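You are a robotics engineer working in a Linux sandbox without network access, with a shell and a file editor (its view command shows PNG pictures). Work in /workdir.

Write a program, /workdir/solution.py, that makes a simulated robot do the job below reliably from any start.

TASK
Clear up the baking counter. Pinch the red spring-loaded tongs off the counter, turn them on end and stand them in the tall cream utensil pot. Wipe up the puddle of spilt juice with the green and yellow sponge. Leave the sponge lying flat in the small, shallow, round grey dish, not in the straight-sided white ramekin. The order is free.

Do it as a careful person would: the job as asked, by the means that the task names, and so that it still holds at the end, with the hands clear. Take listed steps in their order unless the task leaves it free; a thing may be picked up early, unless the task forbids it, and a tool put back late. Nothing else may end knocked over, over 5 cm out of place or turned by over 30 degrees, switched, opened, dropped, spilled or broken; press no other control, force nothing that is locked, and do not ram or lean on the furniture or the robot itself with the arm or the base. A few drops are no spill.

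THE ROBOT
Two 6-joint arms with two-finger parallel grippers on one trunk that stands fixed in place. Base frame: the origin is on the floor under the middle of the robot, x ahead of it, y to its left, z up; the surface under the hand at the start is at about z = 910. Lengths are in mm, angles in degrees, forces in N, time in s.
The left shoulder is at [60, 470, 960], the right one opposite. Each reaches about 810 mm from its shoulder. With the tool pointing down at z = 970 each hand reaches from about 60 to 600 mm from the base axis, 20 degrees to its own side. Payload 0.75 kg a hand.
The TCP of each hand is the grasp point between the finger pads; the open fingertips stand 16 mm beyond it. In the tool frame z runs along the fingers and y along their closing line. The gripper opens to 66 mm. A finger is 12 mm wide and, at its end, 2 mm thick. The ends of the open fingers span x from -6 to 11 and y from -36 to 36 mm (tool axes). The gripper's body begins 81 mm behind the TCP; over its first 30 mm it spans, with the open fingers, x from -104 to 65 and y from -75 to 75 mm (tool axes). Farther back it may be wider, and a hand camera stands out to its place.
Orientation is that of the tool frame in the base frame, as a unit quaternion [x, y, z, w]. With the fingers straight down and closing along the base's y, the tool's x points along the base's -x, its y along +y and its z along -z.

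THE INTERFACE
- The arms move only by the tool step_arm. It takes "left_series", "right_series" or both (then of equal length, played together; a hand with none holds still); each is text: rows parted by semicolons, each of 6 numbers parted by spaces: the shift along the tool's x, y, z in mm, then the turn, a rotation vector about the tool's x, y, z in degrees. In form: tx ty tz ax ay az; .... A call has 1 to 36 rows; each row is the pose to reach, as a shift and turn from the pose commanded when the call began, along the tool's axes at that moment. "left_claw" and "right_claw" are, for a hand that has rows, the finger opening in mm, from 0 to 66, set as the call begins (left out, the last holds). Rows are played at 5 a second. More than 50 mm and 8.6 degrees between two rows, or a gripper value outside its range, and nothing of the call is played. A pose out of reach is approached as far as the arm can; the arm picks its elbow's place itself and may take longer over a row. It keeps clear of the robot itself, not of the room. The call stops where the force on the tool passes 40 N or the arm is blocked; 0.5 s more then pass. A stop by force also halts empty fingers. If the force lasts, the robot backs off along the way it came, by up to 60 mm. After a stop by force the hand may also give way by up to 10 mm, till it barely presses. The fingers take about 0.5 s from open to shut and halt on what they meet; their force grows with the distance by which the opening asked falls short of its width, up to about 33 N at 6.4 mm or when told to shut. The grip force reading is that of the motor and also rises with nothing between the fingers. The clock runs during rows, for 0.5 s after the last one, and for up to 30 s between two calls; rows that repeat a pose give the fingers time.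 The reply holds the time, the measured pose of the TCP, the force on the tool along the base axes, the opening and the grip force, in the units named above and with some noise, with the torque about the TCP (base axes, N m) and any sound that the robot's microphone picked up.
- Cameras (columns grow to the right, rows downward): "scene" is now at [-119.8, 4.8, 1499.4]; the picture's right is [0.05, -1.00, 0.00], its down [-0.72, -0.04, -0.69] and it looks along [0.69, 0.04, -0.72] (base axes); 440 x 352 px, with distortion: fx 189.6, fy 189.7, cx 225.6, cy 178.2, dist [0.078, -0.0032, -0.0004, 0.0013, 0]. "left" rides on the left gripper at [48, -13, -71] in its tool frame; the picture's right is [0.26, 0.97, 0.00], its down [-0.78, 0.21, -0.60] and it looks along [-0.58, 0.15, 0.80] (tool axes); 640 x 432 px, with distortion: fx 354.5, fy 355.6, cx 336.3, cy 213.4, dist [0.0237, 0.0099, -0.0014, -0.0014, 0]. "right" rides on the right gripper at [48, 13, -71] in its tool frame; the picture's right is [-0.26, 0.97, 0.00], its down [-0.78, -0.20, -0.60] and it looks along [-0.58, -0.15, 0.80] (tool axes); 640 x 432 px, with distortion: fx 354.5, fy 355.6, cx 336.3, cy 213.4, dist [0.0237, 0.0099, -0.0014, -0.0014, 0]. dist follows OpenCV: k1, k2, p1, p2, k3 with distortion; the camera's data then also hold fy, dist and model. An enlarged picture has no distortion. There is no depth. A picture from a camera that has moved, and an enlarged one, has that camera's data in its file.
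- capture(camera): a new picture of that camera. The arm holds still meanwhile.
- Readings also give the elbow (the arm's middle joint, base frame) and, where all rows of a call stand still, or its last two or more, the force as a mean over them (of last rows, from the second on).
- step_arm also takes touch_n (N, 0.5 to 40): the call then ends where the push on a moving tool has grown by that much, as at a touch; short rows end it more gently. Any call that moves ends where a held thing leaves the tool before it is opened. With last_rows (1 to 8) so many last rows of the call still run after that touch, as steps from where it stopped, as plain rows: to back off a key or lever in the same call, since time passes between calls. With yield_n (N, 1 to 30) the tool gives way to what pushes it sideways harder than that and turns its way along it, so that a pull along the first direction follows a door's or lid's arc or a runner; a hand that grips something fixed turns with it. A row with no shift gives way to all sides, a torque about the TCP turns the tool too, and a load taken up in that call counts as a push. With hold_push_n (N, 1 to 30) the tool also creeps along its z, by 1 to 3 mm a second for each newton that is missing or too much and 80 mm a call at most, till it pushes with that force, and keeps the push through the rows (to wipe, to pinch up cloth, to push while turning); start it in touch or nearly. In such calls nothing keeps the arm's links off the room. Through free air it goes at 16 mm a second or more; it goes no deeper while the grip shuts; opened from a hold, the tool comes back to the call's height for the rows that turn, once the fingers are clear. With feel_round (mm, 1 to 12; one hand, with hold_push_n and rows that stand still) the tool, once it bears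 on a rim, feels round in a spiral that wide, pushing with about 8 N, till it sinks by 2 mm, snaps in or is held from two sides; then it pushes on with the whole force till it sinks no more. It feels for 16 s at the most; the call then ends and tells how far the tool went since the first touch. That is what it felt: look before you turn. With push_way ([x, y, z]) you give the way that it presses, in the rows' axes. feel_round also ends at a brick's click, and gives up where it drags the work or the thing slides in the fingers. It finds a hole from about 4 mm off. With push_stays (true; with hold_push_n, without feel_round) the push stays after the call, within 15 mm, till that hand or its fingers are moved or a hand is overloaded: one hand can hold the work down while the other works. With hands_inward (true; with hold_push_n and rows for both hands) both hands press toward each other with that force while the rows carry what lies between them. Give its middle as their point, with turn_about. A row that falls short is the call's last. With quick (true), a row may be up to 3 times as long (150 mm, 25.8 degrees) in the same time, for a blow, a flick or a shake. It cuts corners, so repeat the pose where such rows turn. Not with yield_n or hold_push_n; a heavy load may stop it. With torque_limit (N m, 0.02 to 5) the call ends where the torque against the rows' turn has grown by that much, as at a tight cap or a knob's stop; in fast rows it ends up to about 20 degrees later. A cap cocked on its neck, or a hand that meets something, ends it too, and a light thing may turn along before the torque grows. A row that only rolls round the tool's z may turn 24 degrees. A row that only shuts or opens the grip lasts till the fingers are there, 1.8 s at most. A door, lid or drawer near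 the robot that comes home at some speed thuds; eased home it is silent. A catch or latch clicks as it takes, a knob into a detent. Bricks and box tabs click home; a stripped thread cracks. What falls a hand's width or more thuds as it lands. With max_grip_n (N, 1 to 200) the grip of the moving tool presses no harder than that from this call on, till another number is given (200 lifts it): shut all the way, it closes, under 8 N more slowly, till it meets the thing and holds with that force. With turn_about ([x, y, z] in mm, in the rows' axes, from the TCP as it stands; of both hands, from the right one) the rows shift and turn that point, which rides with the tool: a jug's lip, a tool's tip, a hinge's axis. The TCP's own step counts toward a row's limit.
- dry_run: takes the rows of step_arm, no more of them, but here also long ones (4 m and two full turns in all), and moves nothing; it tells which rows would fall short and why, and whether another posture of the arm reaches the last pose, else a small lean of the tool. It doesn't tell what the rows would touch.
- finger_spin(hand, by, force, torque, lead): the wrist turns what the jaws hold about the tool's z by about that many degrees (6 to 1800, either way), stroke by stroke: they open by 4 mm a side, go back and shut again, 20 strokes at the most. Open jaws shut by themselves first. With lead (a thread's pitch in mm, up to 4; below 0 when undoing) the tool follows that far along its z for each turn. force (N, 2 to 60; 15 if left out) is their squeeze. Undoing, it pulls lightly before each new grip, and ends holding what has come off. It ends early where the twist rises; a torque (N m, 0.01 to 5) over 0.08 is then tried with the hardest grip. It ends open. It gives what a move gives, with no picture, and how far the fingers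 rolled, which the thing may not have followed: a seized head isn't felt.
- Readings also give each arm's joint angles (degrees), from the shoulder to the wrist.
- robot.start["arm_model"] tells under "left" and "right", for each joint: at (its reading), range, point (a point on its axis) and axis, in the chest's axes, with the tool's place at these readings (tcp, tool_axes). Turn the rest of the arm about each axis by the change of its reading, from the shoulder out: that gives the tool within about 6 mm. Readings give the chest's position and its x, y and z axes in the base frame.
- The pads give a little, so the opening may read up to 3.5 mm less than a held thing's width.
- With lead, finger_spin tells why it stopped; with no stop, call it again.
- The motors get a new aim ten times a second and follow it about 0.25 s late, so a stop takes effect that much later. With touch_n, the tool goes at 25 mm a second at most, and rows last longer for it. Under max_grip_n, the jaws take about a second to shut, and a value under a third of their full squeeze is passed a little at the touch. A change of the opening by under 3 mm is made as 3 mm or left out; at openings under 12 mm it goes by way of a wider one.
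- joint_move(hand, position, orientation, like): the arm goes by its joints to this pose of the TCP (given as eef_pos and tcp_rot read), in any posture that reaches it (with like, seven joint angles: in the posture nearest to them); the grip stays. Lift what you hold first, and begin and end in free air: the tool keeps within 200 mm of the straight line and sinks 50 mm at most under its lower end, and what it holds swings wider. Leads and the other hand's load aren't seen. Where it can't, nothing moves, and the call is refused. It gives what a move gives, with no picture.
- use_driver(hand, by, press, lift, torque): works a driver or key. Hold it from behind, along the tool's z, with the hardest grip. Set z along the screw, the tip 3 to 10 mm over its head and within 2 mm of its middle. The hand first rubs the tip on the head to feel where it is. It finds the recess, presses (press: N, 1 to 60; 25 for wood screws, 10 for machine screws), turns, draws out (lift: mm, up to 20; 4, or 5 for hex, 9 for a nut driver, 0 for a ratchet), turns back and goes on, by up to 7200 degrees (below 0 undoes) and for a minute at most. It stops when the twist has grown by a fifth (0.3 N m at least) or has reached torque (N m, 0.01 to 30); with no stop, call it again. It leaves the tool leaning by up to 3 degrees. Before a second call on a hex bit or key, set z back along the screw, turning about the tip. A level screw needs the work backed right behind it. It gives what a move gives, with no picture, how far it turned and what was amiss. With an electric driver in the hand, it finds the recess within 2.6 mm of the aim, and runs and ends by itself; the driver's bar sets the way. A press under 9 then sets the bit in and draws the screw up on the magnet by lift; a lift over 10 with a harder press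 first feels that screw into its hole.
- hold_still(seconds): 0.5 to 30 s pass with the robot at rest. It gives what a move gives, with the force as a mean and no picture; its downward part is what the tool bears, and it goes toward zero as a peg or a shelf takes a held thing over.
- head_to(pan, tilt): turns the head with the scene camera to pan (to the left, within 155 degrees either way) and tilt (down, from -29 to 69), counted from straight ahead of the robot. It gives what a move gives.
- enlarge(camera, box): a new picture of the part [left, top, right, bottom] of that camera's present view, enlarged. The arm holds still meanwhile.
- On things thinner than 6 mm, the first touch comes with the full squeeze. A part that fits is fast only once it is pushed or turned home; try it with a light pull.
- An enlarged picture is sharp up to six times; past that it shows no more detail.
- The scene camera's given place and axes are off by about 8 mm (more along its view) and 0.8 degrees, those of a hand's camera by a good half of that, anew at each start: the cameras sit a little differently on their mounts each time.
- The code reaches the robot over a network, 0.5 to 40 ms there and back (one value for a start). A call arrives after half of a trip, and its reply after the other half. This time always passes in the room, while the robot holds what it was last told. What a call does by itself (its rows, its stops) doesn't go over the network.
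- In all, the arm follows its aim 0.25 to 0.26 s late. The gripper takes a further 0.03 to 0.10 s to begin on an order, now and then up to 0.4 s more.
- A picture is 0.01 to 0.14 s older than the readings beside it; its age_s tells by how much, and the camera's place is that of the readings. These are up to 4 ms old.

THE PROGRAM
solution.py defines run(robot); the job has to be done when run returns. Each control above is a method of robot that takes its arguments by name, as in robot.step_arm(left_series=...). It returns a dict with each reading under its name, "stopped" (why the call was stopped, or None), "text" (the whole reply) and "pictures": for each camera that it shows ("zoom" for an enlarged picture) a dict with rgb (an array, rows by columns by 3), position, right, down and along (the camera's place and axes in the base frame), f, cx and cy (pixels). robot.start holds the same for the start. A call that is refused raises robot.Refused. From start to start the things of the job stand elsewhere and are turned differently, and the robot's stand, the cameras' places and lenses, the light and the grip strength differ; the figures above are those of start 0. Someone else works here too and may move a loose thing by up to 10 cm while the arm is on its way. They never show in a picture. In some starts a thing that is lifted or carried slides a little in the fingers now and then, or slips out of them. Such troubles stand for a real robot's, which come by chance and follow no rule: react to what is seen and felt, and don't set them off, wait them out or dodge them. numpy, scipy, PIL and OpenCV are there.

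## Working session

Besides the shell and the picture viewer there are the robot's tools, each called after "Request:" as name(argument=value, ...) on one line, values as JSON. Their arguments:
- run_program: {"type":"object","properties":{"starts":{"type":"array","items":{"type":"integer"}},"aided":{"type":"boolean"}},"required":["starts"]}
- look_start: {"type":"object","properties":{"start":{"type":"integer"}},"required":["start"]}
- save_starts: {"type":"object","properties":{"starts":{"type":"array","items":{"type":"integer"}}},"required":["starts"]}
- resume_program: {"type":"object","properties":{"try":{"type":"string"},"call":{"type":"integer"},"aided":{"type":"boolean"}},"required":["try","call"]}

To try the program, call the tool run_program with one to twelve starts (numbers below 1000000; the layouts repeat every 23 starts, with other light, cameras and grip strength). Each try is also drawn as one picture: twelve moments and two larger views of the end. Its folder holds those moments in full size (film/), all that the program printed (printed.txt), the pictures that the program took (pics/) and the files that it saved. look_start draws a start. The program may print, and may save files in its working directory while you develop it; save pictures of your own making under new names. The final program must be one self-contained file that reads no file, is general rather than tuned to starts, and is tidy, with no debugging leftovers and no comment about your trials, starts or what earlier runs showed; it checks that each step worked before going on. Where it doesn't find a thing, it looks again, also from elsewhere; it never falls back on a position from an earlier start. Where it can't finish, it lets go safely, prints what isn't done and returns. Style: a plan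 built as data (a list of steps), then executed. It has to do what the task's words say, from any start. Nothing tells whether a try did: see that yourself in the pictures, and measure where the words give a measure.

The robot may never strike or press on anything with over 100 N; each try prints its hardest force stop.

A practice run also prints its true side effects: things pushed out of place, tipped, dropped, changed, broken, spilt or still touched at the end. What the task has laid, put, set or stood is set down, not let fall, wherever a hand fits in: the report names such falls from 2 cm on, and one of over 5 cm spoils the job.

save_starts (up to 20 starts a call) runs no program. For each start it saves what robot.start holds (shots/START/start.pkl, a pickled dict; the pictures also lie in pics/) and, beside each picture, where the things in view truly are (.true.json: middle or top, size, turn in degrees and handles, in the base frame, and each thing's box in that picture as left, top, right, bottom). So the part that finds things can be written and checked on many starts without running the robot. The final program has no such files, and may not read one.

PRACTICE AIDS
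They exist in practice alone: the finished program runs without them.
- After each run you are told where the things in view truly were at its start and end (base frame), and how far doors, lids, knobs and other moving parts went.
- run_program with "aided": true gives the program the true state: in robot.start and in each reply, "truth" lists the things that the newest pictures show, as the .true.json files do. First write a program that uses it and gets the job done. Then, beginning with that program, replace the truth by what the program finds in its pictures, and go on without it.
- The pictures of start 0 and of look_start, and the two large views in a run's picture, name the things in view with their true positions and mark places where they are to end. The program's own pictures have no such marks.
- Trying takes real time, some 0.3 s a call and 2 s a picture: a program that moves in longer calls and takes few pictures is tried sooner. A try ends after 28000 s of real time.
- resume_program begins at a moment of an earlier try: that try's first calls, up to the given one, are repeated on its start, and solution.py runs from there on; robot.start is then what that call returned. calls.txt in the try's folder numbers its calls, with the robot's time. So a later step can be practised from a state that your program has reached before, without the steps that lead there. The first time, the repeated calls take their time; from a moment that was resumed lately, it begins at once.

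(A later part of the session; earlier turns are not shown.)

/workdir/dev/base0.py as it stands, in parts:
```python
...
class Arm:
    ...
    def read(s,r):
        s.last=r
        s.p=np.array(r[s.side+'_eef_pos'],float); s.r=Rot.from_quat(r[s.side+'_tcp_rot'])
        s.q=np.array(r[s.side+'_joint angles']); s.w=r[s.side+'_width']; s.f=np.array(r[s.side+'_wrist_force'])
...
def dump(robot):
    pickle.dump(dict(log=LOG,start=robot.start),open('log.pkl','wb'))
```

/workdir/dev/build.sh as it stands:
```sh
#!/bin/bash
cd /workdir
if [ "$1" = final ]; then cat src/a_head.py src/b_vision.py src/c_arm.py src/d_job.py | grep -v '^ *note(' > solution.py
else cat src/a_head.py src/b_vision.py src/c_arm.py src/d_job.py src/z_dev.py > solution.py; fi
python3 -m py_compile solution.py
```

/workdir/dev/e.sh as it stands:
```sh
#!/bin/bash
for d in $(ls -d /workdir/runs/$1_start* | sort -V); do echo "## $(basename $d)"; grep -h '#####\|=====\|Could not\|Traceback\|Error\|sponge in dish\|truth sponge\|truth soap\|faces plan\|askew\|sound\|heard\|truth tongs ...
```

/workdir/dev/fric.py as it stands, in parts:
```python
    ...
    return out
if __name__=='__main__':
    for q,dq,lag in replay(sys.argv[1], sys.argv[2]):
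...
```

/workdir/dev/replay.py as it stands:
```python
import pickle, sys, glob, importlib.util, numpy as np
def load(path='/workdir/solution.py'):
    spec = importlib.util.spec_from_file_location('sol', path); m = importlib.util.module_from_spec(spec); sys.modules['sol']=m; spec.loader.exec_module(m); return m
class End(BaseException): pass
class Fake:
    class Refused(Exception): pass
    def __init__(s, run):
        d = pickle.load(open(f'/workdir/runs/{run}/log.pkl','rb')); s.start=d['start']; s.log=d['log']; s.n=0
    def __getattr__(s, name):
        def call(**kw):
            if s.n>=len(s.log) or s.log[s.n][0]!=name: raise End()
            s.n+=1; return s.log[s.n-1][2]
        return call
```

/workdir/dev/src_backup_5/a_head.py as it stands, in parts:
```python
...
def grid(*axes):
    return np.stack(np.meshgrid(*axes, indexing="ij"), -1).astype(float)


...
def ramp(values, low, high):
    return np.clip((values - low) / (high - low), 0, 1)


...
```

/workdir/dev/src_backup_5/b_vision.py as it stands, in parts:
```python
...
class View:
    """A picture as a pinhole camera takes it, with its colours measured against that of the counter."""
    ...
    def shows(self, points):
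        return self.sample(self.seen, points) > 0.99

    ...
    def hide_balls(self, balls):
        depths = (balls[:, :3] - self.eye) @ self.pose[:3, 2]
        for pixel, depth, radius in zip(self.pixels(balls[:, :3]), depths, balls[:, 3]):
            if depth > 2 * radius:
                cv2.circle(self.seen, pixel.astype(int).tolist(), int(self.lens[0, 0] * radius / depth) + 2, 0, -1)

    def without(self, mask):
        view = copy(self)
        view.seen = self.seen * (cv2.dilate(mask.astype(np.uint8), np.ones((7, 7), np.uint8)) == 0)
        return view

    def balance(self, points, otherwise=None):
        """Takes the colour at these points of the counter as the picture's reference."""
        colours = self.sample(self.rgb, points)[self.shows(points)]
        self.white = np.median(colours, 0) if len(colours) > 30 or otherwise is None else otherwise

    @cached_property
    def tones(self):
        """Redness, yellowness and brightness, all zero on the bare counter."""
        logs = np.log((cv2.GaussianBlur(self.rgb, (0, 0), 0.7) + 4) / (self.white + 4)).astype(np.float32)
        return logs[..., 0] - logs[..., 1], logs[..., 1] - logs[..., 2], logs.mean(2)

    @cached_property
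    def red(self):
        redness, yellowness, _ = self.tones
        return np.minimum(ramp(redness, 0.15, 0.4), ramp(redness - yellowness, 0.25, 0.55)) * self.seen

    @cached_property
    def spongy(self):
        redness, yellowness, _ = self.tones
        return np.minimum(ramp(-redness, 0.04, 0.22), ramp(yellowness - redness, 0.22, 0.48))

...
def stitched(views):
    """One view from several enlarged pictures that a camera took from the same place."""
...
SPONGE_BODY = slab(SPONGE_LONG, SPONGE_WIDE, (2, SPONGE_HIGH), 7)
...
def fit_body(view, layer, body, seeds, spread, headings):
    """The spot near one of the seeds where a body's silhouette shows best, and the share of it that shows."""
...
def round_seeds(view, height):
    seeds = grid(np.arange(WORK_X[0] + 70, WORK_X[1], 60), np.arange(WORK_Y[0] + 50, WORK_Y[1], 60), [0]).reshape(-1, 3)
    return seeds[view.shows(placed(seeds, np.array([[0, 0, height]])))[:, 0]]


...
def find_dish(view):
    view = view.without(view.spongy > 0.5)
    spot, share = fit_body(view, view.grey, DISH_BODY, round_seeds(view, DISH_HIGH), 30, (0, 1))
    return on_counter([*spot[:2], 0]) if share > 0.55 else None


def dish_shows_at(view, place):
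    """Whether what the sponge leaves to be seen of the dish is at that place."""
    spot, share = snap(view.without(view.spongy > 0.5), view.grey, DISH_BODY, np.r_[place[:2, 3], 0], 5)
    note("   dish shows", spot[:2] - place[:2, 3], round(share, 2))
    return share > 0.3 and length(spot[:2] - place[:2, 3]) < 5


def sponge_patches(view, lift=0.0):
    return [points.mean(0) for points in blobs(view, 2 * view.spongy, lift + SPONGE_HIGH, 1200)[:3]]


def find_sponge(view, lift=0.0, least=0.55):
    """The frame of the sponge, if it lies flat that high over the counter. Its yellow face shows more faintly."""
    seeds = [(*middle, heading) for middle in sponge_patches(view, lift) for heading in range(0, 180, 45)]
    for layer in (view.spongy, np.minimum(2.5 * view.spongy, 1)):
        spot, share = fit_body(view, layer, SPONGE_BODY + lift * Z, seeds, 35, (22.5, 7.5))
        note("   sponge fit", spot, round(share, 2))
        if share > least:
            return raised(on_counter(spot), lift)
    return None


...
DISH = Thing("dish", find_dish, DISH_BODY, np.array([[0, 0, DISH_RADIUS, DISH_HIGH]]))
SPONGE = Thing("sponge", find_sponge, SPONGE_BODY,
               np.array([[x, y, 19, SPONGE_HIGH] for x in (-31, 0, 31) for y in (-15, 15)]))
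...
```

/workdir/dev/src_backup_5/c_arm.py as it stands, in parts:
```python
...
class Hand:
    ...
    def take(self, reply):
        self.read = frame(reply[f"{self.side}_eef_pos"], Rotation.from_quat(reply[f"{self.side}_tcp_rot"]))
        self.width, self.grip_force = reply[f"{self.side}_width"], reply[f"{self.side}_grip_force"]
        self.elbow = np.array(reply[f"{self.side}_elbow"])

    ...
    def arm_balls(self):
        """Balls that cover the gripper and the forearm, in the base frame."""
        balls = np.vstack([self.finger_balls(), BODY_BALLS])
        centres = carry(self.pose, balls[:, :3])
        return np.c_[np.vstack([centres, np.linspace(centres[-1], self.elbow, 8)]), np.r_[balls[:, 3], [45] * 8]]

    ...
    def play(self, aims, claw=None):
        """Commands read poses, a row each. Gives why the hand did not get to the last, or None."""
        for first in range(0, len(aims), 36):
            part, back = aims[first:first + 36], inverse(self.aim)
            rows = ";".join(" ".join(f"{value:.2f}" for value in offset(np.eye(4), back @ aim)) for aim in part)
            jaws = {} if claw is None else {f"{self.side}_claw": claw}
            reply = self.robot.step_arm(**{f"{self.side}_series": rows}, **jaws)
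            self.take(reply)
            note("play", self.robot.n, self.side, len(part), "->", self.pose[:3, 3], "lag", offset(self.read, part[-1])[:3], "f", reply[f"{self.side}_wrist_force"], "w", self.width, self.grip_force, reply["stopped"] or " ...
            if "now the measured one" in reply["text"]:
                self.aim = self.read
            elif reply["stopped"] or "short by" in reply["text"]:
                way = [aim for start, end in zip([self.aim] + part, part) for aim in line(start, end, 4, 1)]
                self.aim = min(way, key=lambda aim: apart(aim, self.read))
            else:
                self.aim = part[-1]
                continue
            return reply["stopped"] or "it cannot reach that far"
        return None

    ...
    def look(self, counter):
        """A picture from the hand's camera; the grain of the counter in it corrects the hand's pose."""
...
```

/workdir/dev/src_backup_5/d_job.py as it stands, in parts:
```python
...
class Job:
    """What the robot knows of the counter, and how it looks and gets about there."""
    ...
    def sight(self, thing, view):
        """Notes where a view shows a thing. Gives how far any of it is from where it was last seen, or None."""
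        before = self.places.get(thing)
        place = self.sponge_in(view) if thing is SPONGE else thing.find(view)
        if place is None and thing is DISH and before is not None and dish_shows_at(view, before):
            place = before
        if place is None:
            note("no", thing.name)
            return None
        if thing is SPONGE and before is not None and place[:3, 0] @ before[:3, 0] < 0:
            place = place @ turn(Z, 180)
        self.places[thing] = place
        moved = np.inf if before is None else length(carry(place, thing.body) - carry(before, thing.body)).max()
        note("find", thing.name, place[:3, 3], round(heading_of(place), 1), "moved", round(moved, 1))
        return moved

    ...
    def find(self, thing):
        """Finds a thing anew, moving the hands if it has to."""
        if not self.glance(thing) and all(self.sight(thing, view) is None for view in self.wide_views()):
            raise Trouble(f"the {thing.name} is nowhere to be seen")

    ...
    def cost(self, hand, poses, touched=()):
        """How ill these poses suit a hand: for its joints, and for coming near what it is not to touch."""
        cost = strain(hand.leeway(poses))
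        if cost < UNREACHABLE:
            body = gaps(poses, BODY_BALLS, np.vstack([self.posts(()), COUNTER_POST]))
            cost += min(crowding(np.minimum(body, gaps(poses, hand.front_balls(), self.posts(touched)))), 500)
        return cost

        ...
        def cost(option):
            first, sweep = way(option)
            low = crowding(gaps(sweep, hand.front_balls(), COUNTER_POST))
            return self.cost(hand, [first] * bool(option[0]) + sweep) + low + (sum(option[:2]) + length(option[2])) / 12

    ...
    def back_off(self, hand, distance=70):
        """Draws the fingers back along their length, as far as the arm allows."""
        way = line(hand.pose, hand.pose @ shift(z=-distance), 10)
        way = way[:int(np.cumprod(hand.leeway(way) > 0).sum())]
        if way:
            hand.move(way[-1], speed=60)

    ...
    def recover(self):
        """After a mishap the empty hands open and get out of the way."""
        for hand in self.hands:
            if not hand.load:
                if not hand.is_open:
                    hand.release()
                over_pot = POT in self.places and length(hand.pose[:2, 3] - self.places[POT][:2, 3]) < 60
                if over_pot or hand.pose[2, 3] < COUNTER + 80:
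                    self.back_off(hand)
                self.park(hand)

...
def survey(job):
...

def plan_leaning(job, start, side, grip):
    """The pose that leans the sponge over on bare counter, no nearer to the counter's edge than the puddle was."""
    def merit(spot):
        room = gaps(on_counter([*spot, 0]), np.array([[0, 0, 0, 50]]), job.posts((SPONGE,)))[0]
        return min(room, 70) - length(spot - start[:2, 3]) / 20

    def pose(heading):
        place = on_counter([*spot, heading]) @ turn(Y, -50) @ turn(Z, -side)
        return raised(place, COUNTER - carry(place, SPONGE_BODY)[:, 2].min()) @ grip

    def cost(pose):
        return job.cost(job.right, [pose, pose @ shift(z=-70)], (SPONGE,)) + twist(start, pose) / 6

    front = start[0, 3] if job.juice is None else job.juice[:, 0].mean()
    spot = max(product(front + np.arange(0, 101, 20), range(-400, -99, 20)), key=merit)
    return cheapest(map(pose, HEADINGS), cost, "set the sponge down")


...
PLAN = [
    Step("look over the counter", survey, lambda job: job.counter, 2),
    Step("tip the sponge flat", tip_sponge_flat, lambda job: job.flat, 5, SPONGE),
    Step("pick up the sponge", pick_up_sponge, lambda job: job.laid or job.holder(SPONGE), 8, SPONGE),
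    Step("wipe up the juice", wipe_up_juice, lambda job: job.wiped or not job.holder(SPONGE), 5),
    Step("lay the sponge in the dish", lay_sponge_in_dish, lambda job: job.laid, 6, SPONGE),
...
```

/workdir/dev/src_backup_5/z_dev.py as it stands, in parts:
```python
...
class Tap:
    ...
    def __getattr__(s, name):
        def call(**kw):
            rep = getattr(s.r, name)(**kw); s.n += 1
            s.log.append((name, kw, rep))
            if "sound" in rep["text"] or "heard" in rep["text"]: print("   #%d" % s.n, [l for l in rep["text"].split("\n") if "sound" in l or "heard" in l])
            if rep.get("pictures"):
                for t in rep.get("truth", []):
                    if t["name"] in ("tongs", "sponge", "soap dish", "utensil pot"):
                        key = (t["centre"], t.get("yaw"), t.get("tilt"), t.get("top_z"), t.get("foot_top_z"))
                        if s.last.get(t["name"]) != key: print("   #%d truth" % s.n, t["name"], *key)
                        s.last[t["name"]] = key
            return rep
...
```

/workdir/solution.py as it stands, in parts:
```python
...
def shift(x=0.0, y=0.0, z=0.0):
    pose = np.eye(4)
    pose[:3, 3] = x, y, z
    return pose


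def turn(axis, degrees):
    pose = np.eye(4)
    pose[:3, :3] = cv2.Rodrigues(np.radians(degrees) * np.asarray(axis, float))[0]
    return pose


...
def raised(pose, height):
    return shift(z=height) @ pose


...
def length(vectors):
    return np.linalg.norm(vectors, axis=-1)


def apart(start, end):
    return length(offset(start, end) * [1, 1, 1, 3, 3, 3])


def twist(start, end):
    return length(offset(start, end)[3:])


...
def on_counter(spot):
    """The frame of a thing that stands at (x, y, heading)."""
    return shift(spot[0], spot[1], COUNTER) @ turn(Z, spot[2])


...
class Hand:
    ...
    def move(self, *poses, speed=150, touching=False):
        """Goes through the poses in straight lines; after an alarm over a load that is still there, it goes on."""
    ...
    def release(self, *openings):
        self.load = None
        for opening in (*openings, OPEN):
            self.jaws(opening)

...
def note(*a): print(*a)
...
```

View /workdir/view/a.png

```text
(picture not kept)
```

```bash
cd /workdir && for r in 048_start102 048_start103; do echo "## $r"; awk '/===== lay the sponge/{f=1} f' runs/$r/printed.txt | grep -v '^play\|^   left\|cheapest\|^travel\|^ *$\|^lower\|truth tongs\|^mount\|standing\|held tongs' | cut -c1-120 | tr -s ' ' | tr '\n' '|' | cut -c1-4200; echo; done
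```

```text
## 048_start102
===== lay the sponge in the dish|find dish [ 448.1 -383.8 910. ] 0.0 moved 0.1| #56 truth sponge [449.0, -391.0, 979.0] None None 997.0 None| held sponge [-1.9 3.2 -4.4] 0.62| dish shows [-0.2 -0.2] 0.98| #65 truth sponge [461.0, -414.0, 957.0] None None 974.0 None|look right error [-2.6 11.5 -0.5 2.3 0.1 -1.2] at [ 510.7 -404.1 1025.2]| sponge fit [ 459.1 -401.5 -14.9] 0.75|find sponge [ 459.1 -401.5 941. ] -14.9 moved 21.0|find dish [ 448. -383.5 910. ] 0.0 moved 0.3| sponge fit [ 457.8 -401.5 -17.8] 0.92|find sponge [ 457.8 -401.5 941. ] -17.8 moved 4.0|sponge in dish [-14.8 14.2]|===== centre the sponge on the dish| sponge fit [ 457.8 -401.5 -18.1] 0.9|find sponge [ 457.8 -401.5 941. ] -18.1 moved 0.2|look right error [-2.3 11.9 -0.2 1.9 0.1 -1.1] at [ 523.3 -423.3 1041.8]| sponge fit [ 462.4 -403.4 -17.9] 0.69| sponge fit [ 462.3 -403.4 -17.8] 0.71| sponge fit [ 429.9 -394. 161.4] 0.64| sponge fit [ 430. -393.8 161.5] 0.61|no sponge| sponge fit [ 457.7 -401.5 -17.8] 0.9|find sponge [ 457.7 -401.5 941. ] -17.8 moved 0.4|look right error [-1.9 12.1 -0.1 1.8 0.1 -1.2] at [ 523.5 -420.7 1005.8]| sponge fit [ 462.1 -403.3 -17.9] 0.71| sponge fit [ 461.4 -403. -17.8] 0.68| sponge fit [ 444.2 -390.5 71.6] 0.54| sponge fit [ 444.2 -390.4 71.7] 0.56|no sponge| sponge fit [ 457.7 -401.5 -17.8] 0.9|find sponge [ 457.7 -401.5 941. ] -17.8 moved 0.0| #84 truth sponge [445.0, -409.0, 958.0] None None 973.0 None|look right error [-2.2 12.1 -0.3 2. 0.1 -1.3] at [ 506.8 -418.5 1030.2]| sponge fit [ 445.6 -397.4 -20.5] 0.72|find sponge [ 445.6 -397.4 941. ] -20.5 moved 14.4|find dish [ 448. -383.3 910. ] 0.0 moved 0.3| sponge fit [ 443.3 -397.3 -20.6] 0.96|find sponge [ 443.3 -397.3 941. ] -20.6 moved 2.4|sponge in dish [-0.5 14.8]|===== centre the sponge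 on the dish| sponge fit [ 443.3 -397.2 -20.2] 0.92|find sponge [ 443.3 -397.2 941. ] -20.2 moved 0.5|look right error [-1.1 13.3 -1.9 2. -1.3 -1.4] at [ 427.5 -445.7 1045. ]| sponge fit [ 443.8 -397.7 -20.3] 0.98|find sponge [ 443.8 -397.7 941. ] -20.3 moved 0.8|look right error [-0.7 13.1 -1.2 1.9 -1.4 -1.5] at [ 425.5 -447.3 1006.4]| sponge fit [ 443.5 -398. -20.4] 0.98|find sponge [ 443.5 -398. 941. ] -20.4 moved 0.5| #99 truth sponge [450.0, -395.0, 958.0] None None 973.0 None|look right error [-1.2 12.8 -1.8 2. -1.3 -1.5] at [ 431.3 -432.7 1024.5]| sponge fit [ 448.1 -384.7 159.8] 0.92|find sponge [ 448.1 -384.7 941. ] -20.2 moved 14.2|find dish [ 448.2 -383.3 910. ] 0.0 moved 0.2| sponge fit [ 448.8 -384.7 -20.2] 0.99|find sponge [ 448.8 -384.7 941. ] -20.2 moved 0.7|sponge in dish [-1. 1.]|===== pinch the tongs|find pot [481.5 51.6 910. ] 0.0 moved 0.1| tongs in pot [-40. -44. -0.5 -0.5] 0.0|find tongs [369. 354.5 910. ] 4.5 moved 1.1|tongs plan left 0 15|look left error [ 0.8 9.7 -1.2 -1.7 3.5 -1.6] at [ 441.9 369.3 1028.3]|find tongs [369.4 355.9 910. ] 3.8 moved 2.0|look left error [ 0.8 12.3 -2.5 -1.3 3.5 -0.8] at [455.9 365.3 973.9]|find tongs [369.9 356.3 910. ] 3.8 moved 0.7|===== turn the tongs on end|find pot [481.8 51.3 910. ] 0.0 moved 0.4|===== stand the tongs in the pot|find pot [481.4 51.2 910. ] 0.0 moved 0.3| tongs in pot [-40. -12. 0.2 0.2] 1.0|===== clear the hands and check the work|find dish [ 448.2 -383.4 910. ] 0.0 moved 0.1| sponge fit [ 448.8 -384.8 -20.1] 0.96|find sponge [ 448.8 -384.8 941. ] -20.1 moved 0.2|find pot [481.8 51.2 910. ] 0.0 moved 0.3| tongs in pot [-40. -12. 0.2 0.1] 1.0|The counter is cleared.|

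## 048_start103
===== lay the sponge in the dish|find dish [ 360.3 -319.1 910. ] 0.0 moved 0.0| #52 truth sponge [373.0, -324.0, 975.0] None None 993.0 None| held sponge [-2.2 1.2 -2.7] 0.78| dish shows [ 0. -0.1] 1.0| #61 truth sponge [376.0, -324.0, 958.0] None None 973.0 None|look right error [-13. 4.8 -3.3 -4.2 -1.3 2. ] at [ 431.9 -336.5 1033.8]| sponge fit [ 366.3 -320.9 -13.5] 0.69| sponge fit [ 366.1 -320.9 -13.6] 0.69| sponge fit [ 333.2 -314.2 165.7] 0.64| sponge fit [ 333.2 -314.1 -14.2] 0.61|no sponge| dish shows [0.5 0.6] 0.72|find dish [ 360.3 -319.1 910. ] 0.0 moved 0.0|sponge in dish [0. 0.]|Could not lay the sponge in the dish: the sponge does not lie flat in the dish.|===== tip the sponge flat| dish shows [0.5 0.6] 0.72|find dish [ 360.3 -319.1 910. ] 0.0 moved 0.0|look right error [-3.7 2.7 -1.6 -3.7 -1.9 1.2] at [ 311.9 -253.7 1107.4]|look right error [-10.2 5.1 -5.9 -4.6 1. 1.7] at [ 347.2 -428.7 1102.3]| askew [ 365. -320.6 955. ] [ 0.1 -0. 1. ] misfit 0.7044721229150506 1.041747241608968|===== pick up the sponge| sponge fit [ 363. -319.1 -13.3] 0.99|find sponge [ 363. -319.1 941. ] -13.3 moved 31.5|sponge plan (0, 0, -1)|look right error [-9.3 2.8 -5. -4.4 0.5 2.5] at [ 364.3 -332.9 1051.3]| sponge fit [ 362.6 -319.7 -13.2] 1.0|find sponge [ 362.6 -319.7 941. ] -13.2 moved 0.8|look right error [-10.8 2.2 -4.9 -4.2 0.3 3. ] at [ 361.7 -328.8 1009.6]| sponge fit [ 362.2 -319.9 -13.3] 1.0|find sponge [ 362.2 -319.9 941. ] -13.3 moved 0.5|===== pinch the tongs|find pot [409.9 6.1 910. ] 0.0 moved 0.1| tongs in pot [-40. -44. -0.5 -0.5] 0.0|find tongs [284.6 448.5 910. ] -80.4 moved 0.1|tongs plan left 0 15|look left error [-19.8 -10.9 -2.7 -3.2 3.4 3.1] at [ 276.8 365.6 1030.1]|find tongs [283.8 444.7 910. ] -79.5 moved 5.0|look left error [-20.8 -9.6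 -2.3 -3. 3.6 3.8] at [299.2 359.3 976.3]|find tongs [189.1 402.8 910. ] -63.8 moved 109.0|find tongs [169.5 400.3 910. ] -60.6 moved 20.9|tongs plan left 0 15|look left error [-18.6 -6.6 -4.4 -2.3 3.8 3.3] at [ 207.6 340.6 1026.2]|find tongs [178. 394.7 910. ] -62.1 moved 10.5|look left error [-18.3 -5.8 -3.2 -2. 4. 3.9] at [219.2 319.5 977.1]|find tongs [179.6 397.2 910. ] -62.9 moved 3.2|===== turn the tongs on end|find pot [409.9 6.3 910. ] 0.0 moved 0.2|===== stand the tongs in the pot|find pot [409.8 6.2 910. ] 0.0 moved 0.2| tongs in pot [-40. -8. -0.5 0.1] 1.0|===== clear the hands and check the work| dish shows [0.4 0.8] 0.69|find dish [ 360.3 -319.1 910. ] 0.0 moved 0.0| sponge fit [ 363.1 -319.2 -13.3] 0.96|find sponge [ 363.1 -319.2 941. ] -13.3 moved 1.1|find pot [410.2 6. 910. ] 0.0 moved 0.4| tongs in pot [-40. -8. -0.5 0.1] 1.0|The counter is cleared.|
```

```bash
cd /workdir && cat runs/047_start103/pics/136_zoom.json | tr -d ' \n' | cut -c1-400; echo; cat > /tmp/r103.py <<'EOF'
import sys, json, glob, numpy as np, cv2
sys.path.insert(0,'/workdir/dev')
from replay import *
m = load()
def pic(run, name):
    d = json.load(open(f'/workdir/runs/{run}/pics/{name}.json')); d['rgb'] = cv2.imread(f'/workdir/runs/{run}/pics/{name}.png')[..., ::-1]; return d
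run='047_start103'
pan = m.stitched([m.View(pic(run, f'00{i}_zoom')) for i in (3,4,5,6)])
pan.balance(m.grid(np.arange(300, 550, 10), np.arange(-400, 400, 10), [m.COUNTER])[:, :, 0])
print('dish', m.find_dish(pan)[:2,3])
dish = m.find_dish(pan)
for n in ('074','079','080','086','136','137','140','146'):
    v = m.View(pic(run, n+'_zoom')); v.white = pan.white
    w = v.without(v.spongy > 0.5)
    print(n, 'dish fit', m.fit_body(w, w.grey, m.DISH_BODY, m.round_seeds(w, m.DISH_HIGH), 30, (0, 1))); m.dish_shows_at(v, dish)
    m.find_sponge(v, m.DISH_HIGH, .72); m.find_sponge(v, 0, .72)
EOF
python3 /tmp/r103.py 2>&1 | tr -s ' ' | tr '\n' '|' | sed 's/|\([0-9][0-9][0-9] \)/\n\1/g'
```

```text
{"position":[-121.1,0.2,1497.2],"right":[0.0018,-1.0,0.0],"down":[-0.742,-0.0013,-0.6705],"along":[0.6705,0.0012,-0.742],"f":749.6,"cx":-88.1,"cy":149.4,"age_s":0.042}

dish [ 360.4 -319.1]
074 dish fit (array([ 523.5, -355. , 25.9]), np.float64(0.3472222222222222))| dish shows [ 0. -0.3] 0.56| sponge fit [ 364.2 -322.7 136.4] 0.94| sponge fit [ 392.8 -341.5 136.5] 0.89
079 dish fit (array([ 499.3, -367.5, -21.9]), np.float64(0.3548387096774194))| dish shows [ 0.1 -0.3] 0.53| sponge fit [ 364.2 -322.7 136.5] 0.94| sponge fit [ 392.8 -341.6 136.5] 0.89
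080 dish fit (array([ 529.9, -205.4, 58.6]), np.float64(0.4375))| dish shows [-0.1 -0.4] 0.64| sponge fit [ 364.1 -322.8 136.5] 0.96| sponge fit [ 392.5 -341.7 136.8] 0.92
086 dish fit (array([ 523.3, -355.7, 10.2]), np.float64(0.3472222222222222))| dish shows [-0. -0.3] 0.53| sponge fit [ 364.2 -322.6 136.4] 0.96| sponge fit [ 392.9 -341.4 136.4] 0.94
136 dish fit (array([ 412.9, -564.5, 0.4]), np.float64(0.5833333333333334))| dish shows [ 0.1 -0.3] 0.5| sponge fit [ 364.3 -322.7 136.4] 0.94| sponge fit [ 392.8 -341.5 136.5] 0.88
137 dish fit (array([ 523.7, -353.6, 50. ]), np.float64(0.3055555555555556))| dish shows [-0.1 -0.3] 0.5| sponge fit [ 364.2 -322.8 136.5] 0.93| sponge fit [ 393. -341.6 136.4] 0.92
140 dish fit (array([ 524.1, -354.8, 5.3]), np.float64(0.3611111111111111))| dish shows [-0.3 -0.3] 0.56| sponge fit [ 364. -322.7 136.6] 0.96| sponge fit [ 392.7 -341.6 136.6] 0.83
146 dish fit (array([ 515.4, -379.3, 26.8]), np.float64(0.5416666666666666))| dish shows [ 0.2 -0.2] 0.44| sponge fit [ 363.4 -322.9 136.3] 0.78| sponge fit [ 391.9 -340.9 137.5] 0.83|
```

```bash
cd /workdir && nproc && cat > dev/stats.py <<'EOF'
import sys, glob, os, pickle, numpy as np, cv2
sys.path.insert(0,'/workdir/dev')
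from replay import *
from multiprocessing import Pool
cv2.setNumThreads(1)
m = load(); m.note = lambda *a: None
def views(run):
    r = Fake(run); job = m.Job(r); m.survey(job)
    yield 'pan', None, job, r.log[1][2].get('truth', []), 0
    width = 66
    for i, (name, kw, rep) in list(enumerate(r.log))[r.n:]:
        if name == 'step_arm':
            for h in job.hands:
                if f'{h.side}_series' in kw: h.take(rep)
        elif name == 'capture' and kw['camera'] in ('left', 'right'):
            h = getattr(job, kw['camera']); r.n = i
            yield kw['camera'], h.look(job.counter), job, rep.get('truth', []), i + 1
        elif name == 'enlarge':
            v = m.View(rep['pictures']['zoom']); v.white = job.head.white
            for h in job.hands: v.hide_balls(h.arm_balls())
            yield 'zoom', v, job, rep.get('truth', []), i + 1
def one(run):
    out = []; last = {}
    try:
        for kind, v, job, truth, n in views(run):
            last.update({t['name']: t for t in truth})
            if kind == 'pan':
                r = Fake(run); v = m.stitched([m.View(x[2]['pictures']['zoom']) for x in r.log[2:6]]); v.white = job.head.white
            if kind in ('pan', 'zoom'):
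                w = v.without(v.spongy > 0.5)
                for name, view, layer, body, h in (('soap dish', w, w.grey, m.DISH_BODY, m.DISH_HIGH), ('utensil pot', v, v.cream, m.POT_BODY, 65)):
                    spot, share = m.fit_body(view, layer, body, m.round_seeds(view, h), 30, (0, 1))
                    if spot is None or name not in last: continue
                    c = last[name]['centre']; sp = last.get('sponge', {}).get('centre', [0, 0, 0])
                    out.append((run, n, kind, name, float(share), float(np.hypot(spot[0]-c[0], spot[1]-c[1])), spot[:2].round().tolist(), float(np.hypot(sp[0]-c[0], sp[1]-c[1]))))
    except BaseException as e: print(run, repr(e))
    return out
if __name__ == '__main__':
    runs = [os.path.basename(d) for p in ('028','029','031','036','048') for d in sorted(glob.glob(f'/workdir/runs/{p}_*')) if d[-10:] != '029_start0']
    with Pool(os.cpu_count()) as p: res = sum(p.map(one, runs, 1), [])
    pickle.dump(res, open('/tmp/stats.pkl', 'wb'))
    bins = [0, .4, .45, .5, .55, .6, .65, .7, .75, .8, .85, .9, 1.01]; print(bins)
    for name in ('soap dish', 'utensil pot'):
        for kind in ('pan', 'zoom'):
            for label, f in (('true free', lambda r: r[5] < 40 and r[7] > 70), ('true cover', lambda r: r[5] < 40 and r[7] <= 70), ('false', lambda r: r[5] >= 40)):
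                print(name, kind, label, np.histogram([r[4] for r in res if r[3] == name and r[2] == kind and f(r)], bins)[0])
EOF
bash dev/build.sh; OMP_NUM_THREADS=1 OPENBLAS_NUM_THREADS=1 timeout 570 python3 dev/stats.py
```

```text
2
[0, 0.4, 0.45, 0.5, 0.55, 0.6, 0.65, 0.7, 0.75, 0.8, 0.85, 0.9, 1.01]
soap dish pan true free [ 0  0  0  0  0  0  0  0  0  0  0 31]
soap dish pan true cover [0 0 0 0 0 0 0 0 0 0 0 0]
soap dish pan false [0 0 0 0 0 0 0 0 0 0 0 0]
soap dish zoom true free [  0   0   0   0   0   0   0   0   2   2   3 123]
soap dish zoom true cover [ 0  0  0  0  2  1  1  0  1  2  4 27]
soap dish zoom false [362  60  13   7  17  15   3   0   0   0   0   0]
utensil pot pan true free [ 0  0  0  0  0  0  0  0  2  4  2 23]
utensil pot pan true cover [0 0 0 0 0 0 0 0 0 0 0 0]
utensil pot pan false [0 0 0 0 0 0 0 0 0 0 0 0]
utensil pot zoom true free [  0   3   0   2   1   4   6   0  37  37  35 213]
utensil pot zoom true cover [0 0 0 0 0 0 0 0 0 0 0 0]
utensil pot zoom false [271  21   9   3   1   2   0   0   0   0   0   0]
```

```bash
cd /workdir && python3 - <<'EOF'
import pickle, numpy as np
res = pickle.load(open('/tmp/stats.pkl','rb'))
f = [r for r in res if r[3]=='soap dish' and r[5]>=40 and r[4]>0.55]
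print('false dish', sorted((round(r[5]), round(r[4],2)) for r in f)); print(sorted({tuple(np.round(r[6],-2)) for r in f}))
print('false pot', [(r[0][:3]+r[0][9:], r[1], round(r[4],2), round(r[5]), r[6]) for r in res if r[3]=='utensil pot' and r[5]>=40 and r[4]>0.48])
print('weak pot', [(r[0][:3]+r[0][9:], r[1], round(r[4],2)) for r in res if r[3]=='utensil pot' and r[5]<40 and r[4]<0.72])
print('weak dish', [(r[0][:3]+r[0][9:], r[1], round(r[4],2)) for r in res if r[3]=='soap dish' and r[5]<40 and r[4]<0.85])
EOF
```

```text
false dish [(118, 0.61), (162, 0.56), (234, 0.6), (256, 0.61), (300, 0.62), (300, 0.62), (310, 0.61), (310, 0.61), (311, 0.58), (313, 0.58), (313, 0.58), (322, 0.62), (322, 0.62), (331, 0.62), (331, 0.62), (386, 0.66), (386, 0.66), (387, 0.65), (387, 0.65), (398, 0.57), (398, 0.6), (399, 0.6), (416, 0.56), (417, 0.62), (417, 0.62), (438, 0.58), (438, 0.58), (460, 0.56), (460, 0.57), (460, 0.59), (478, 0.68), (493, 0.55), (822, 0.57), (827, 0.59), (860, 0.58)]
[(np.float64(300.0), np.float64(-200.0)), (np.float64(300.0), np.float64(-0.0)), (np.float64(300.0), np.float64(100.0)), (np.float64(400.0), np.float64(-600.0)), (np.float64(400.0), np.float64(-0.0)), (np.float64(400.0), np.float64(100.0)), (np.float64(500.0), np.float64(-400.0)), (np.float64(500.0), np.float64(0.0)), (np.float64(600.0), np.float64(-300.0)), (np.float64(600.0), np.float64(100.0)), (np.float64(600.0), np.float64(500.0))]
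false pot [('02814', 56, 0.61, 301, [447.0, -343.0]), ('02818', 53, 0.5, 358, [411.0, -289.0]), ('02919', 53, 0.56, 355, [307.0, -254.0]), ('02920', 96, 0.53, 637, [455.0, -545.0]), ('02925', 58, 0.6, 374, [447.0, -355.0]), ('03634', 51, 0.52, 345, [397.0, -338.0])]
weak pot [('02817', 33, 0.64), ('02817', 48, 0.64), ('02921', 62, 0.44), ('03113', 7, 0.59), ('03113', 48, 0.42), ('03129', 33, 0.64), ('03129', 48, 0.64), ('03130', 72, 0.5), ('0319', 33, 0.67), ('0319', 48, 0.67), ('03632', 66, 0.53), ('03637', 33, 0.67), ('03637', 48, 0.67), ('03639', 34, 0.44), ('048103', 34, 0.67), ('048103', 49, 0.67)]
weak dish [('02812', 19, 0.83), ('02812', 34, 0.83), ('0310', 52, 0.81), ('03128', 52, 0.81), ('03128', 63, 0.58), ('03128', 99, 0.58), ('03633', 64, 0.75), ('03633', 102, 0.61), ('03633', 103, 0.69), ('03634', 33, 0.75), ('03634', 48, 0.75)]
```

```bash
cd /workdir && cat > dev/stats2.py <<'EOF'
import sys; sys.path.insert(0,'/workdir/dev')
from stats import *
def layers(v):
    r, y, b = v.tones
    yellow = np.minimum(m.ramp(y, 0.45, 0.75), m.ramp(-r, -0.16, -0.04))
    return v.spongy, np.minimum(2.5 * v.spongy, 1), np.maximum(v.spongy, yellow)
def two(run):
    out = []; last = {}
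    try:
        for kind, v, job, truth, n in views(run):
            now = {t['name']: t for t in truth}
            if kind in ('pan', 'left') or 'sponge' not in now or job.right.width < 60: continue
            s = now['sponge']; z = s['centre'][2]; flat = s['top_z'] - z < 19 and (abs(z - 926) < 3 or abs(z - 958) < 3)
            if not v.shows(np.array([[s['centre']]]))[0, 0]: continue
            lifts = [0 if z < 940 else 31] if flat else [0, 31]
            res = []
            for layer in layers(v):
                best = (0, 0)
                for lift in lifts:
                    seeds = [(*mid, h) for mid in m.sponge_patches(v, lift) for h in range(0, 180, 45)]
                    spot, share = m.fit_body(v, layer, m.SPONGE_BODY + lift * m.Z, seeds, 35, (22.5, 7.5))
                    if spot is not None: best = max(best, (float(share), float(np.hypot(*(spot[:2] - s['centre'][:2])))))
                res.append(best)
            out.append((run, n, kind, flat, z, s['top_z'] - z, res))
    except BaseException as e: print(run, repr(e))
    return out
if __name__ == '__main__':
    runs = [os.path.basename(d) for p in ('030','031','036','048','029') for d in sorted(glob.glob(f'/workdir/runs/{p}_*'))]
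    with Pool(2) as p: res = sum(p.map(two, runs, 1), [])
    pickle.dump(res, open('/tmp/stats2.pkl', 'wb'))
    bins = [0, .4, .5, .55, .6, .65, .7, .75, .8, .85, .9, 1.01]; print(bins)
    for kind in ('right', 'zoom'):
        for flat in (True, False):
            sel = [r for r in res if r[2] == kind and r[3] == flat]
            for label, f in (('plain', lambda r: r[6][0][0]), ('best of plain, x2.5', lambda r: max(r[6][0][0], r[6][1][0])), ('yellow', lambda r: r[6][2][0]), ('best of plain, yellow', lambda r: max(r[6][0][0], r[6][2][0]))):
                print(kind, 'flat' if flat else 'askew', np.histogram([f(r) for r in sel], bins)[0], label)
EOF
OMP_NUM_THREADS=1 OPENBLAS_NUM_THREADS=1 timeout 575 python3 dev/stats2.py
```

```text
[0, 0.4, 0.5, 0.55, 0.6, 0.65, 0.7, 0.75, 0.8, 0.85, 0.9, 1.01]
right flat [  0   0   0   0   0   2   2   2   1   3 120] plain
right flat [  0   0   0   0   0   1   3   2   1   0 123] best of plain, x2.5
right flat [  0   0   0   0   0   0   0   1   0   2 127] yellow
right flat [  0   0   0   0   0   0   0   1   0   2 127] best of plain, yellow
right askew [ 3 30  1  1  0  3 25  4  4  0  0] plain
right askew [ 2 30  2  1  0  3 25  4  4  0  0] best of plain, x2.5
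right askew [ 1 32  1  1  0  3 25  4  4  0  0] yellow
right askew [ 1 32  1  1  0  3 25  4  4  0  0] best of plain, yellow
zoom flat [  0   0   0   0   0   0   0   0   5   4 144] plain
zoom flat [  0   0   0   0   0   0   0   0   1   3 149] best of plain, x2.5
zoom flat [  0   0   0   0   0   0   0   1   4   4 144] yellow
zoom flat [  0   0   0   0   0   0   0   0   5   4 144] best of plain, yellow
zoom askew [78 14  1  0  0  4  1  3  0  0  0] plain
zoom askew [55 36  2  0  0  4  1  3  0  0  0] best of plain, x2.5
zoom askew [59 33  1  0  0  4  1  3  0  0  0] yellow
zoom askew [58 34  1  0  0  4  1  3  0  0  0] best of plain, yellow
```

```bash
cd /workdir && python3 - <<'EOF'
def edit(path, pairs):
    s = open(path).read()
    for a, b in pairs:
        assert s.count(a) == 1, (path, a, s.count(a))
        s = s.replace(a, b)
    open(path, 'w').write(s)
edit('src/b_vision.py', [
('''    @cached_property
    def juicy(self):
''', '''    @cached_property
    def yellow(self):
        redness, yellowness, _ = self.tones
        return np.minimum(ramp(yellowness, 0.45, 0.75), ramp(-redness, -0.16, -0.04))

    @cached_property
    def juicy(self):
'''),
('''    """The frame of the sponge, if it lies flat that high over the counter. Its yellow face shows more faintly."""
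    seeds = [(*middle, heading) for middle in sponge_patches(view, lift) for heading in range(0, 180, 45)]
    for layer in (view.spongy, np.minimum(2.5 * view.spongy, 1)):
        spot, share = fit_body(view, layer, SPONGE_BODY + lift * Z, seeds, 35, (22.5, 7.5))
        note("   sponge fit", spot, round(share, 2))
        if share > least:
            return raised(on_counter(spot), lift)
    return None
''', '''    """The frame of the sponge, if it lies flat that high over the counter. In shadow its sides lose their green."""
    seeds = [(*middle, heading) for middle in sponge_patches(view, lift) for heading in range(0, 180, 45)]
    fits = [fit_body(view, layer, SPONGE_BODY + lift * Z, seeds, 35, (22.5, 7.5))
            for layer in (view.spongy, np.maximum(view.spongy, view.yellow))]
    spot, share = max(fits, key=lambda found: found[1])
    note("   sponge fit", spot, [round(float(fit[1]), 2) for fit in fits])
    return raised(on_counter(spot), lift) if share > least else None
'''),
('''    return on_counter([*spot[:2], 0]) if share > 0.55 else None
''', '''    return on_counter([*spot[:2], 0]) if share > 0.72 else None
'''),
])
edit('src/d_job.py', [
('''        if place is None and thing is DISH and before is not None and dish_shows_at(view, before):
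            place = before
''', '''        if thing is DISH and before is not None and (place is None or apart(place, before) > 120):
            place = before if dish_shows_at(view, before) else place
'''),
('''    def cost(pose):
        return job.cost(job.right, [pose, pose @ shift(z=-70)], (SPONGE,)) + twist(start, pose) / 6
''', '''    def cost(pose):
        return job.cost(job.right, [pose, level_retreat(pose)], (SPONGE,)) + twist(start, pose) / 6
'''),
('''def plan_leaning(job, start, side, grip):
''', '''def level_retreat(pose):
    """Where the leaning fingers get out from under the sponge without lifting it."""
    return shift(*-50 * pose[:2, 2] / length(pose[:2, 2])) @ pose


def plan_leaning(job, start, side, grip):
'''),
('''        hand.release()
    job.back_off(hand)
    job.find(SPONGE)
''', '''        hand.release()
    hand.move(level_retreat(end), speed=40, touching=True)
    job.back_off(hand, 40)
    job.find(SPONGE)
'''),
('''@ turn(Y, -50) @ turn(Z, -side)''', '''@ turn(Y, -45) @ turn(Z, -side)'''),
])
EOF
python3 dev/mk_resume.py 029_start0:61 030_start0:56 030_start0:94 030_start13:45 030_start9:45 030_start9:55 032_start1:96 032_start18:63 >/dev/null; cat >> solution.py <<'EOF'
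del PLAN[2:]
EOF
python3 -m py_compile solution.py
```

```text
(no output)
```

Request:
resume_program(try="029_start0", call=61, aided=true)

```text
start 0: the program ran to its end; ended at 182 s after 71 calls; force stops 0; side effects: none; picture: runs/049_start0/film.png
truly, at the start (base frame, mm): tongs middle [341.0, 340.0, 925.0], turned 94.0 degrees; utensil pot middle [405.0, 77.0, 975.0], turned 98.0 degrees; sponge middle [500.0, -120.0, 926.0]; soap dish middle [331.0, -250.0, 926.0], turned -28.0 degrees; egg steamer lid middle [476.0, -630.0, 1024.0], turned to -0.0 degrees (shut 0.0, open 95.0); egg steamer switch middle [377.0, -618.0, 937.0], turned to 0.0 degrees (shut 0.0, open 16.0); egg steamer middle [481.0, -630.0, 949.0], turned -90.0 degrees; orange half middle [625.0, -425.0, 931.0], turned -90.0 degrees; stand mixer beater middle [710.0, 450.0, 1041.0], turned to 0.0 degrees (shut 0.0, open 180.0); mixer bowl middle [710.0, 432.0, 1026.0], turned -90.0 degrees; orange half middle [645.0, -345.0, 931.0], turned -90.0 degrees; flat plate middle [655.0, -390.0, 912.0], turned -90.0 degrees; juice glass middle [680.0, -560.0, 953.0], turned -90.0 degrees
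truly, at the end (base frame, mm): tongs middle [341.0, 340.0, 925.0], turned 94.0 degrees; utensil pot middle [405.0, 77.0, 975.0], turned 98.0 degrees; sponge middle [466.0, -119.0, 926.0]; soap dish middle [357.0, -220.0, 926.0], turned -5.0 degrees; egg middle [618.0, -212.0, 934.0], turned -176.0 degrees; egg middle [617.0, -155.0, 934.0], turned 147.0 degrees; egg dish middle [635.0, -181.0, 921.0], turned -90.0 degrees; egg middle [668.0, -215.0, 934.0], turned 158.0 degrees; egg middle [668.0, -153.0, 934.0], turned 160.0 degrees; orange half middle [645.0, -345.0, 931.0], turned -90.0 degrees; wooden spoon middle [590.0, 0.0, 913.0], turned 75.0 degrees; scone ring drawer middle [507.0, -290.0, 755.0], slid to 0.0 (shut 0.0, open 359.0); flat plate middle [655.0, -390.0, 912.0], turned -90.0 degrees; orange half middle [625.0, -425.0, 931.0], turned -90.0 degrees; orange half middle [700.0, -400.0, 931.0], turned -90.0 degrees; ramekin middle [790.0, -180.0, 935.0], turned -90.0 degrees
truly, parts that move: egg steamer lid turns from 0 (shut) to 95 (open) degrees: -0 at the start, -0 to -0 on the way, -0 at the end; egg steamer switch turns from 0 (shut) to 16 (open) degrees: 0 at the start, 0 to 0 on the way, 0 at the end; stand mixer beater turns from 0 (shut) to 180 (open) degrees: 0 at the start, 0 to 0 on the way, 0 at the end; scone ring drawer slides from 0 (shut) to 359 (open) mm: 0 at the start, 0 to 0 on the way, 0 at the end; kitchen scale tare button slides from 0 (shut) to 2 (open) mm: -0 at the start, -0 to -0 on the way, -0 at the end; utensil drawer slides from 0 (shut) to 359 (open) mm: 0 at the start, 0 to 0 on the way, 0 at the end
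```

Request:
resume_program(try="030_start0", call=94, aided=true)

```text
start 0: the program ran to its end; ended at 190 s after 38 calls; force stops 0; side effects: cubby sponge was laid on the spill, not wiped over it; picture: runs/050_start0/film.png
truly, at the start (base frame, mm): tongs middle [341.0, 340.0, 925.0], turned 94.0 degrees; utensil pot middle [405.0, 77.0, 975.0], turned 98.0 degrees; sponge middle [500.0, -120.0, 926.0]; soap dish middle [331.0, -250.0, 926.0], turned -28.0 degrees; egg steamer lid middle [476.0, -630.0, 1024.0], turned to -0.0 degrees (shut 0.0, open 95.0); egg steamer switch middle [377.0, -618.0, 937.0], turned to 0.0 degrees (shut 0.0, open 16.0); egg steamer middle [481.0, -630.0, 949.0], turned -90.0 degrees; orange half middle [625.0, -425.0, 931.0], turned -90.0 degrees; stand mixer beater middle [710.0, 450.0, 1041.0], turned to 0.0 degrees (shut 0.0, open 180.0); mixer bowl middle [710.0, 432.0, 1026.0], turned -90.0 degrees; orange half middle [645.0, -345.0, 931.0], turned -90.0 degrees; flat plate middle [655.0, -390.0, 912.0], turned -90.0 degrees; juice glass middle [680.0, -560.0, 953.0], turned -90.0 degrees
truly, at the end (base frame, mm): tongs middle [341.0, 340.0, 925.0], turned 94.0 degrees; utensil pot middle [405.0, 77.0, 975.0], turned 98.0 degrees; sponge middle [439.0, -165.0, 926.0]; soap dish middle [306.0, -249.0, 926.0], turned -21.0 degrees; egg steamer switch middle [377.0, -618.0, 937.0], turned to 0.0 degrees (shut 0.0, open 16.0); egg steamer lid middle [476.0, -630.0, 1024.0], turned to -0.0 degrees (shut 0.0, open 95.0); egg steamer middle [481.0, -630.0, 949.0], turned -90.0 degrees; orange half middle [625.0, -425.0, 931.0], turned -90.0 degrees; orange half middle [645.0, -345.0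, 931.0], turned -90.0 degrees; stand mixer beater middle [710.0, 450.0, 1041.0], turned to 0.0 degrees (shut 0.0, open 180.0); mixer bowl middle [710.0, 432.0, 1026.0], turned -90.0 degrees; egg middle [618.0, -212.0, 934.0], turned -176.0 degrees; flat plate middle [655.0, -390.0, 912.0], turned -90.0 degrees
truly, parts that move: egg steamer lid turns from 0 (shut) to 95 (open) degrees: -0 at the start, -0 to -0 on the way, -0 at the end; egg steamer switch turns from 0 (shut) to 16 (open) degrees: 0 at the start, 0 to 0 on the way, 0 at the end; stand mixer beater turns from 0 (shut) to 180 (open) degrees: 0 at the start, 0 to 0 on the way, 0 at the end; scone ring drawer slides from 0 (shut) to 359 (open) mm: 0 at the start, 0 to 0 on the way, 0 at the end
```

Request:
resume_program(try="030_start13", call=45, aided=true)

```text
start 13: the program ran to its end; ended at 113 s after 33 calls; force stops 0; side effects: none; picture: runs/051_start13/film.png
truly, at the start (base frame, mm): tongs middle [465.0, 302.0, 925.0], turned 113.0 degrees; utensil pot middle [463.0, -14.0, 975.0], turned -82.0 degrees; sponge middle [550.0, -197.0, 926.0]; soap dish middle [410.0, -344.0, 926.0], turned 129.0 degrees
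truly, at the end (base frame, mm): tongs middle [465.0, 302.0, 925.0], turned 113.0 degrees; utensil pot middle [463.0, -14.0, 975.0], turned -82.0 degrees; sponge middle [497.0, -221.0, 926.0]; soap dish middle [409.0, -344.0, 926.0], turned 129.0 degrees; egg middle [668.0, -262.0, 934.0], turned -176.0 degrees; egg middle [667.0, -205.0, 934.0], turned 147.0 degrees; egg dish middle [685.0, -231.0, 921.0], turned -90.0 degrees; egg middle [718.0, -265.0, 934.0], turned 158.0 degrees; orange half middle [695.0, -395.0, 931.0], turned -90.0 degrees; egg middle [718.0, -203.0, 934.0], turned 160.0 degrees; scone ring drawer middle [557.0, -340.0, 755.0], slid to 0.0 (shut 0.0, open 359.0); flat plate middle [705.0, -440.0, 912.0], turned -90.0 degrees; orange half middle [675.0, -475.0, 931.0], turned -90.0 degrees; orange half middle [750.0, -450.0, 931.0], turned -90.0 degrees; wooden spoon middle [640.0, -50.0, 913.0], turned 75.0 degrees; ramekin middle [840.0, -230.0, 935.0], turned -90.0 degrees
truly, parts that move: scone ring drawer slides from 0 (shut) to 359 (open) mm: 0 at the start, 0 to 0 on the way, 0 at the end; egg steamer switch turns from 0 (shut) to 16 (open) degrees: 0 at the start, 0 to 0 on the way, 0 at the end; egg steamer lid turns from 0 (shut) to 95 (open) degrees: -0 at the start, -0 to -0 on the way, -0 at the end
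```

```bash
cd /workdir && for r in 049 050 051; do bash dev/e.sh $r 100 | sed 's/^ #1 tongs[^|]*|[^|]*|//'; done
```

```text
## 049_start0
 #1 sponge [415, -184, 942] top 975| #1 soap dish [358, -219, 926] -5 0 None [910, 941]|look over counter|tip sponge flat| askew [ 411.8 -195.3 940.7] [0.7 0.2 0.7] misfit 0.716142724615658 0.9961859196309576|faces plan 300 0 180 20| #34 sponge [470, -135, 942] top 975| #34 soap dish [357, -220, 926] -5 0 None [910, 941]|Could not tip sponge flat: sponge is nowhere to be seen.|tip sponge flat| askew [ 469.9 -146. 942.2] [-0.8 0.6 -0. ] misfit 0.6026814471300077 0.9217447931043539|faces plan 75 0 0 0| #71 sponge [466, -119, 926] top 942|Not done: lay sponge in dish.|
## 050_start0
 #1 sponge [370, -257, 943] top 975| #1 soap dish [310, -249, 926] -20 0 None [910, 942]|look over counter|tip sponge flat| askew [ 368.6 -269.5 942.9] [ 1. -0. 0.] misfit 0.5498656667755277 1.3828581673598563|faces plan 270 0 180 20| #33 sponge [439, -165, 926] top 942| #33 soap dish [306, -249, 926] -21 0 None [910, 942]|Not done: lay sponge in dish.|
## 051_start13
 #1 sponge [413, -351, 966] top 1008| #1 soap dish [409, -344, 926] 129 0 None [910, 941]|look over counter|tip sponge flat| askew [ 420.6 -354.4 968.3] [ 1. -0. 0.] misfit 0.9104392898874365 1.5142732813258393|faces plan 105 0 0 0| #33 sponge [497, -221, 926] top 942|Not done: lay sponge in dish.|
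```

```bash
cd /workdir && sed -i 's/if t\["name"\] in ("tongs", "sponge", "soap dish", "utensil pot"):/if t["name"] in ("tongs", "sponge", "soap dish", "utensil pot", "egg dish", "flat plate"):/' src/z_dev.py && bash dev/build.sh && tail -3 solution.py
```

```text
    finally:
        pickle.dump(dict(start=robot.start, log=tap.log), open("log.pkl", "wb"))
        print(" " * 2500)
```

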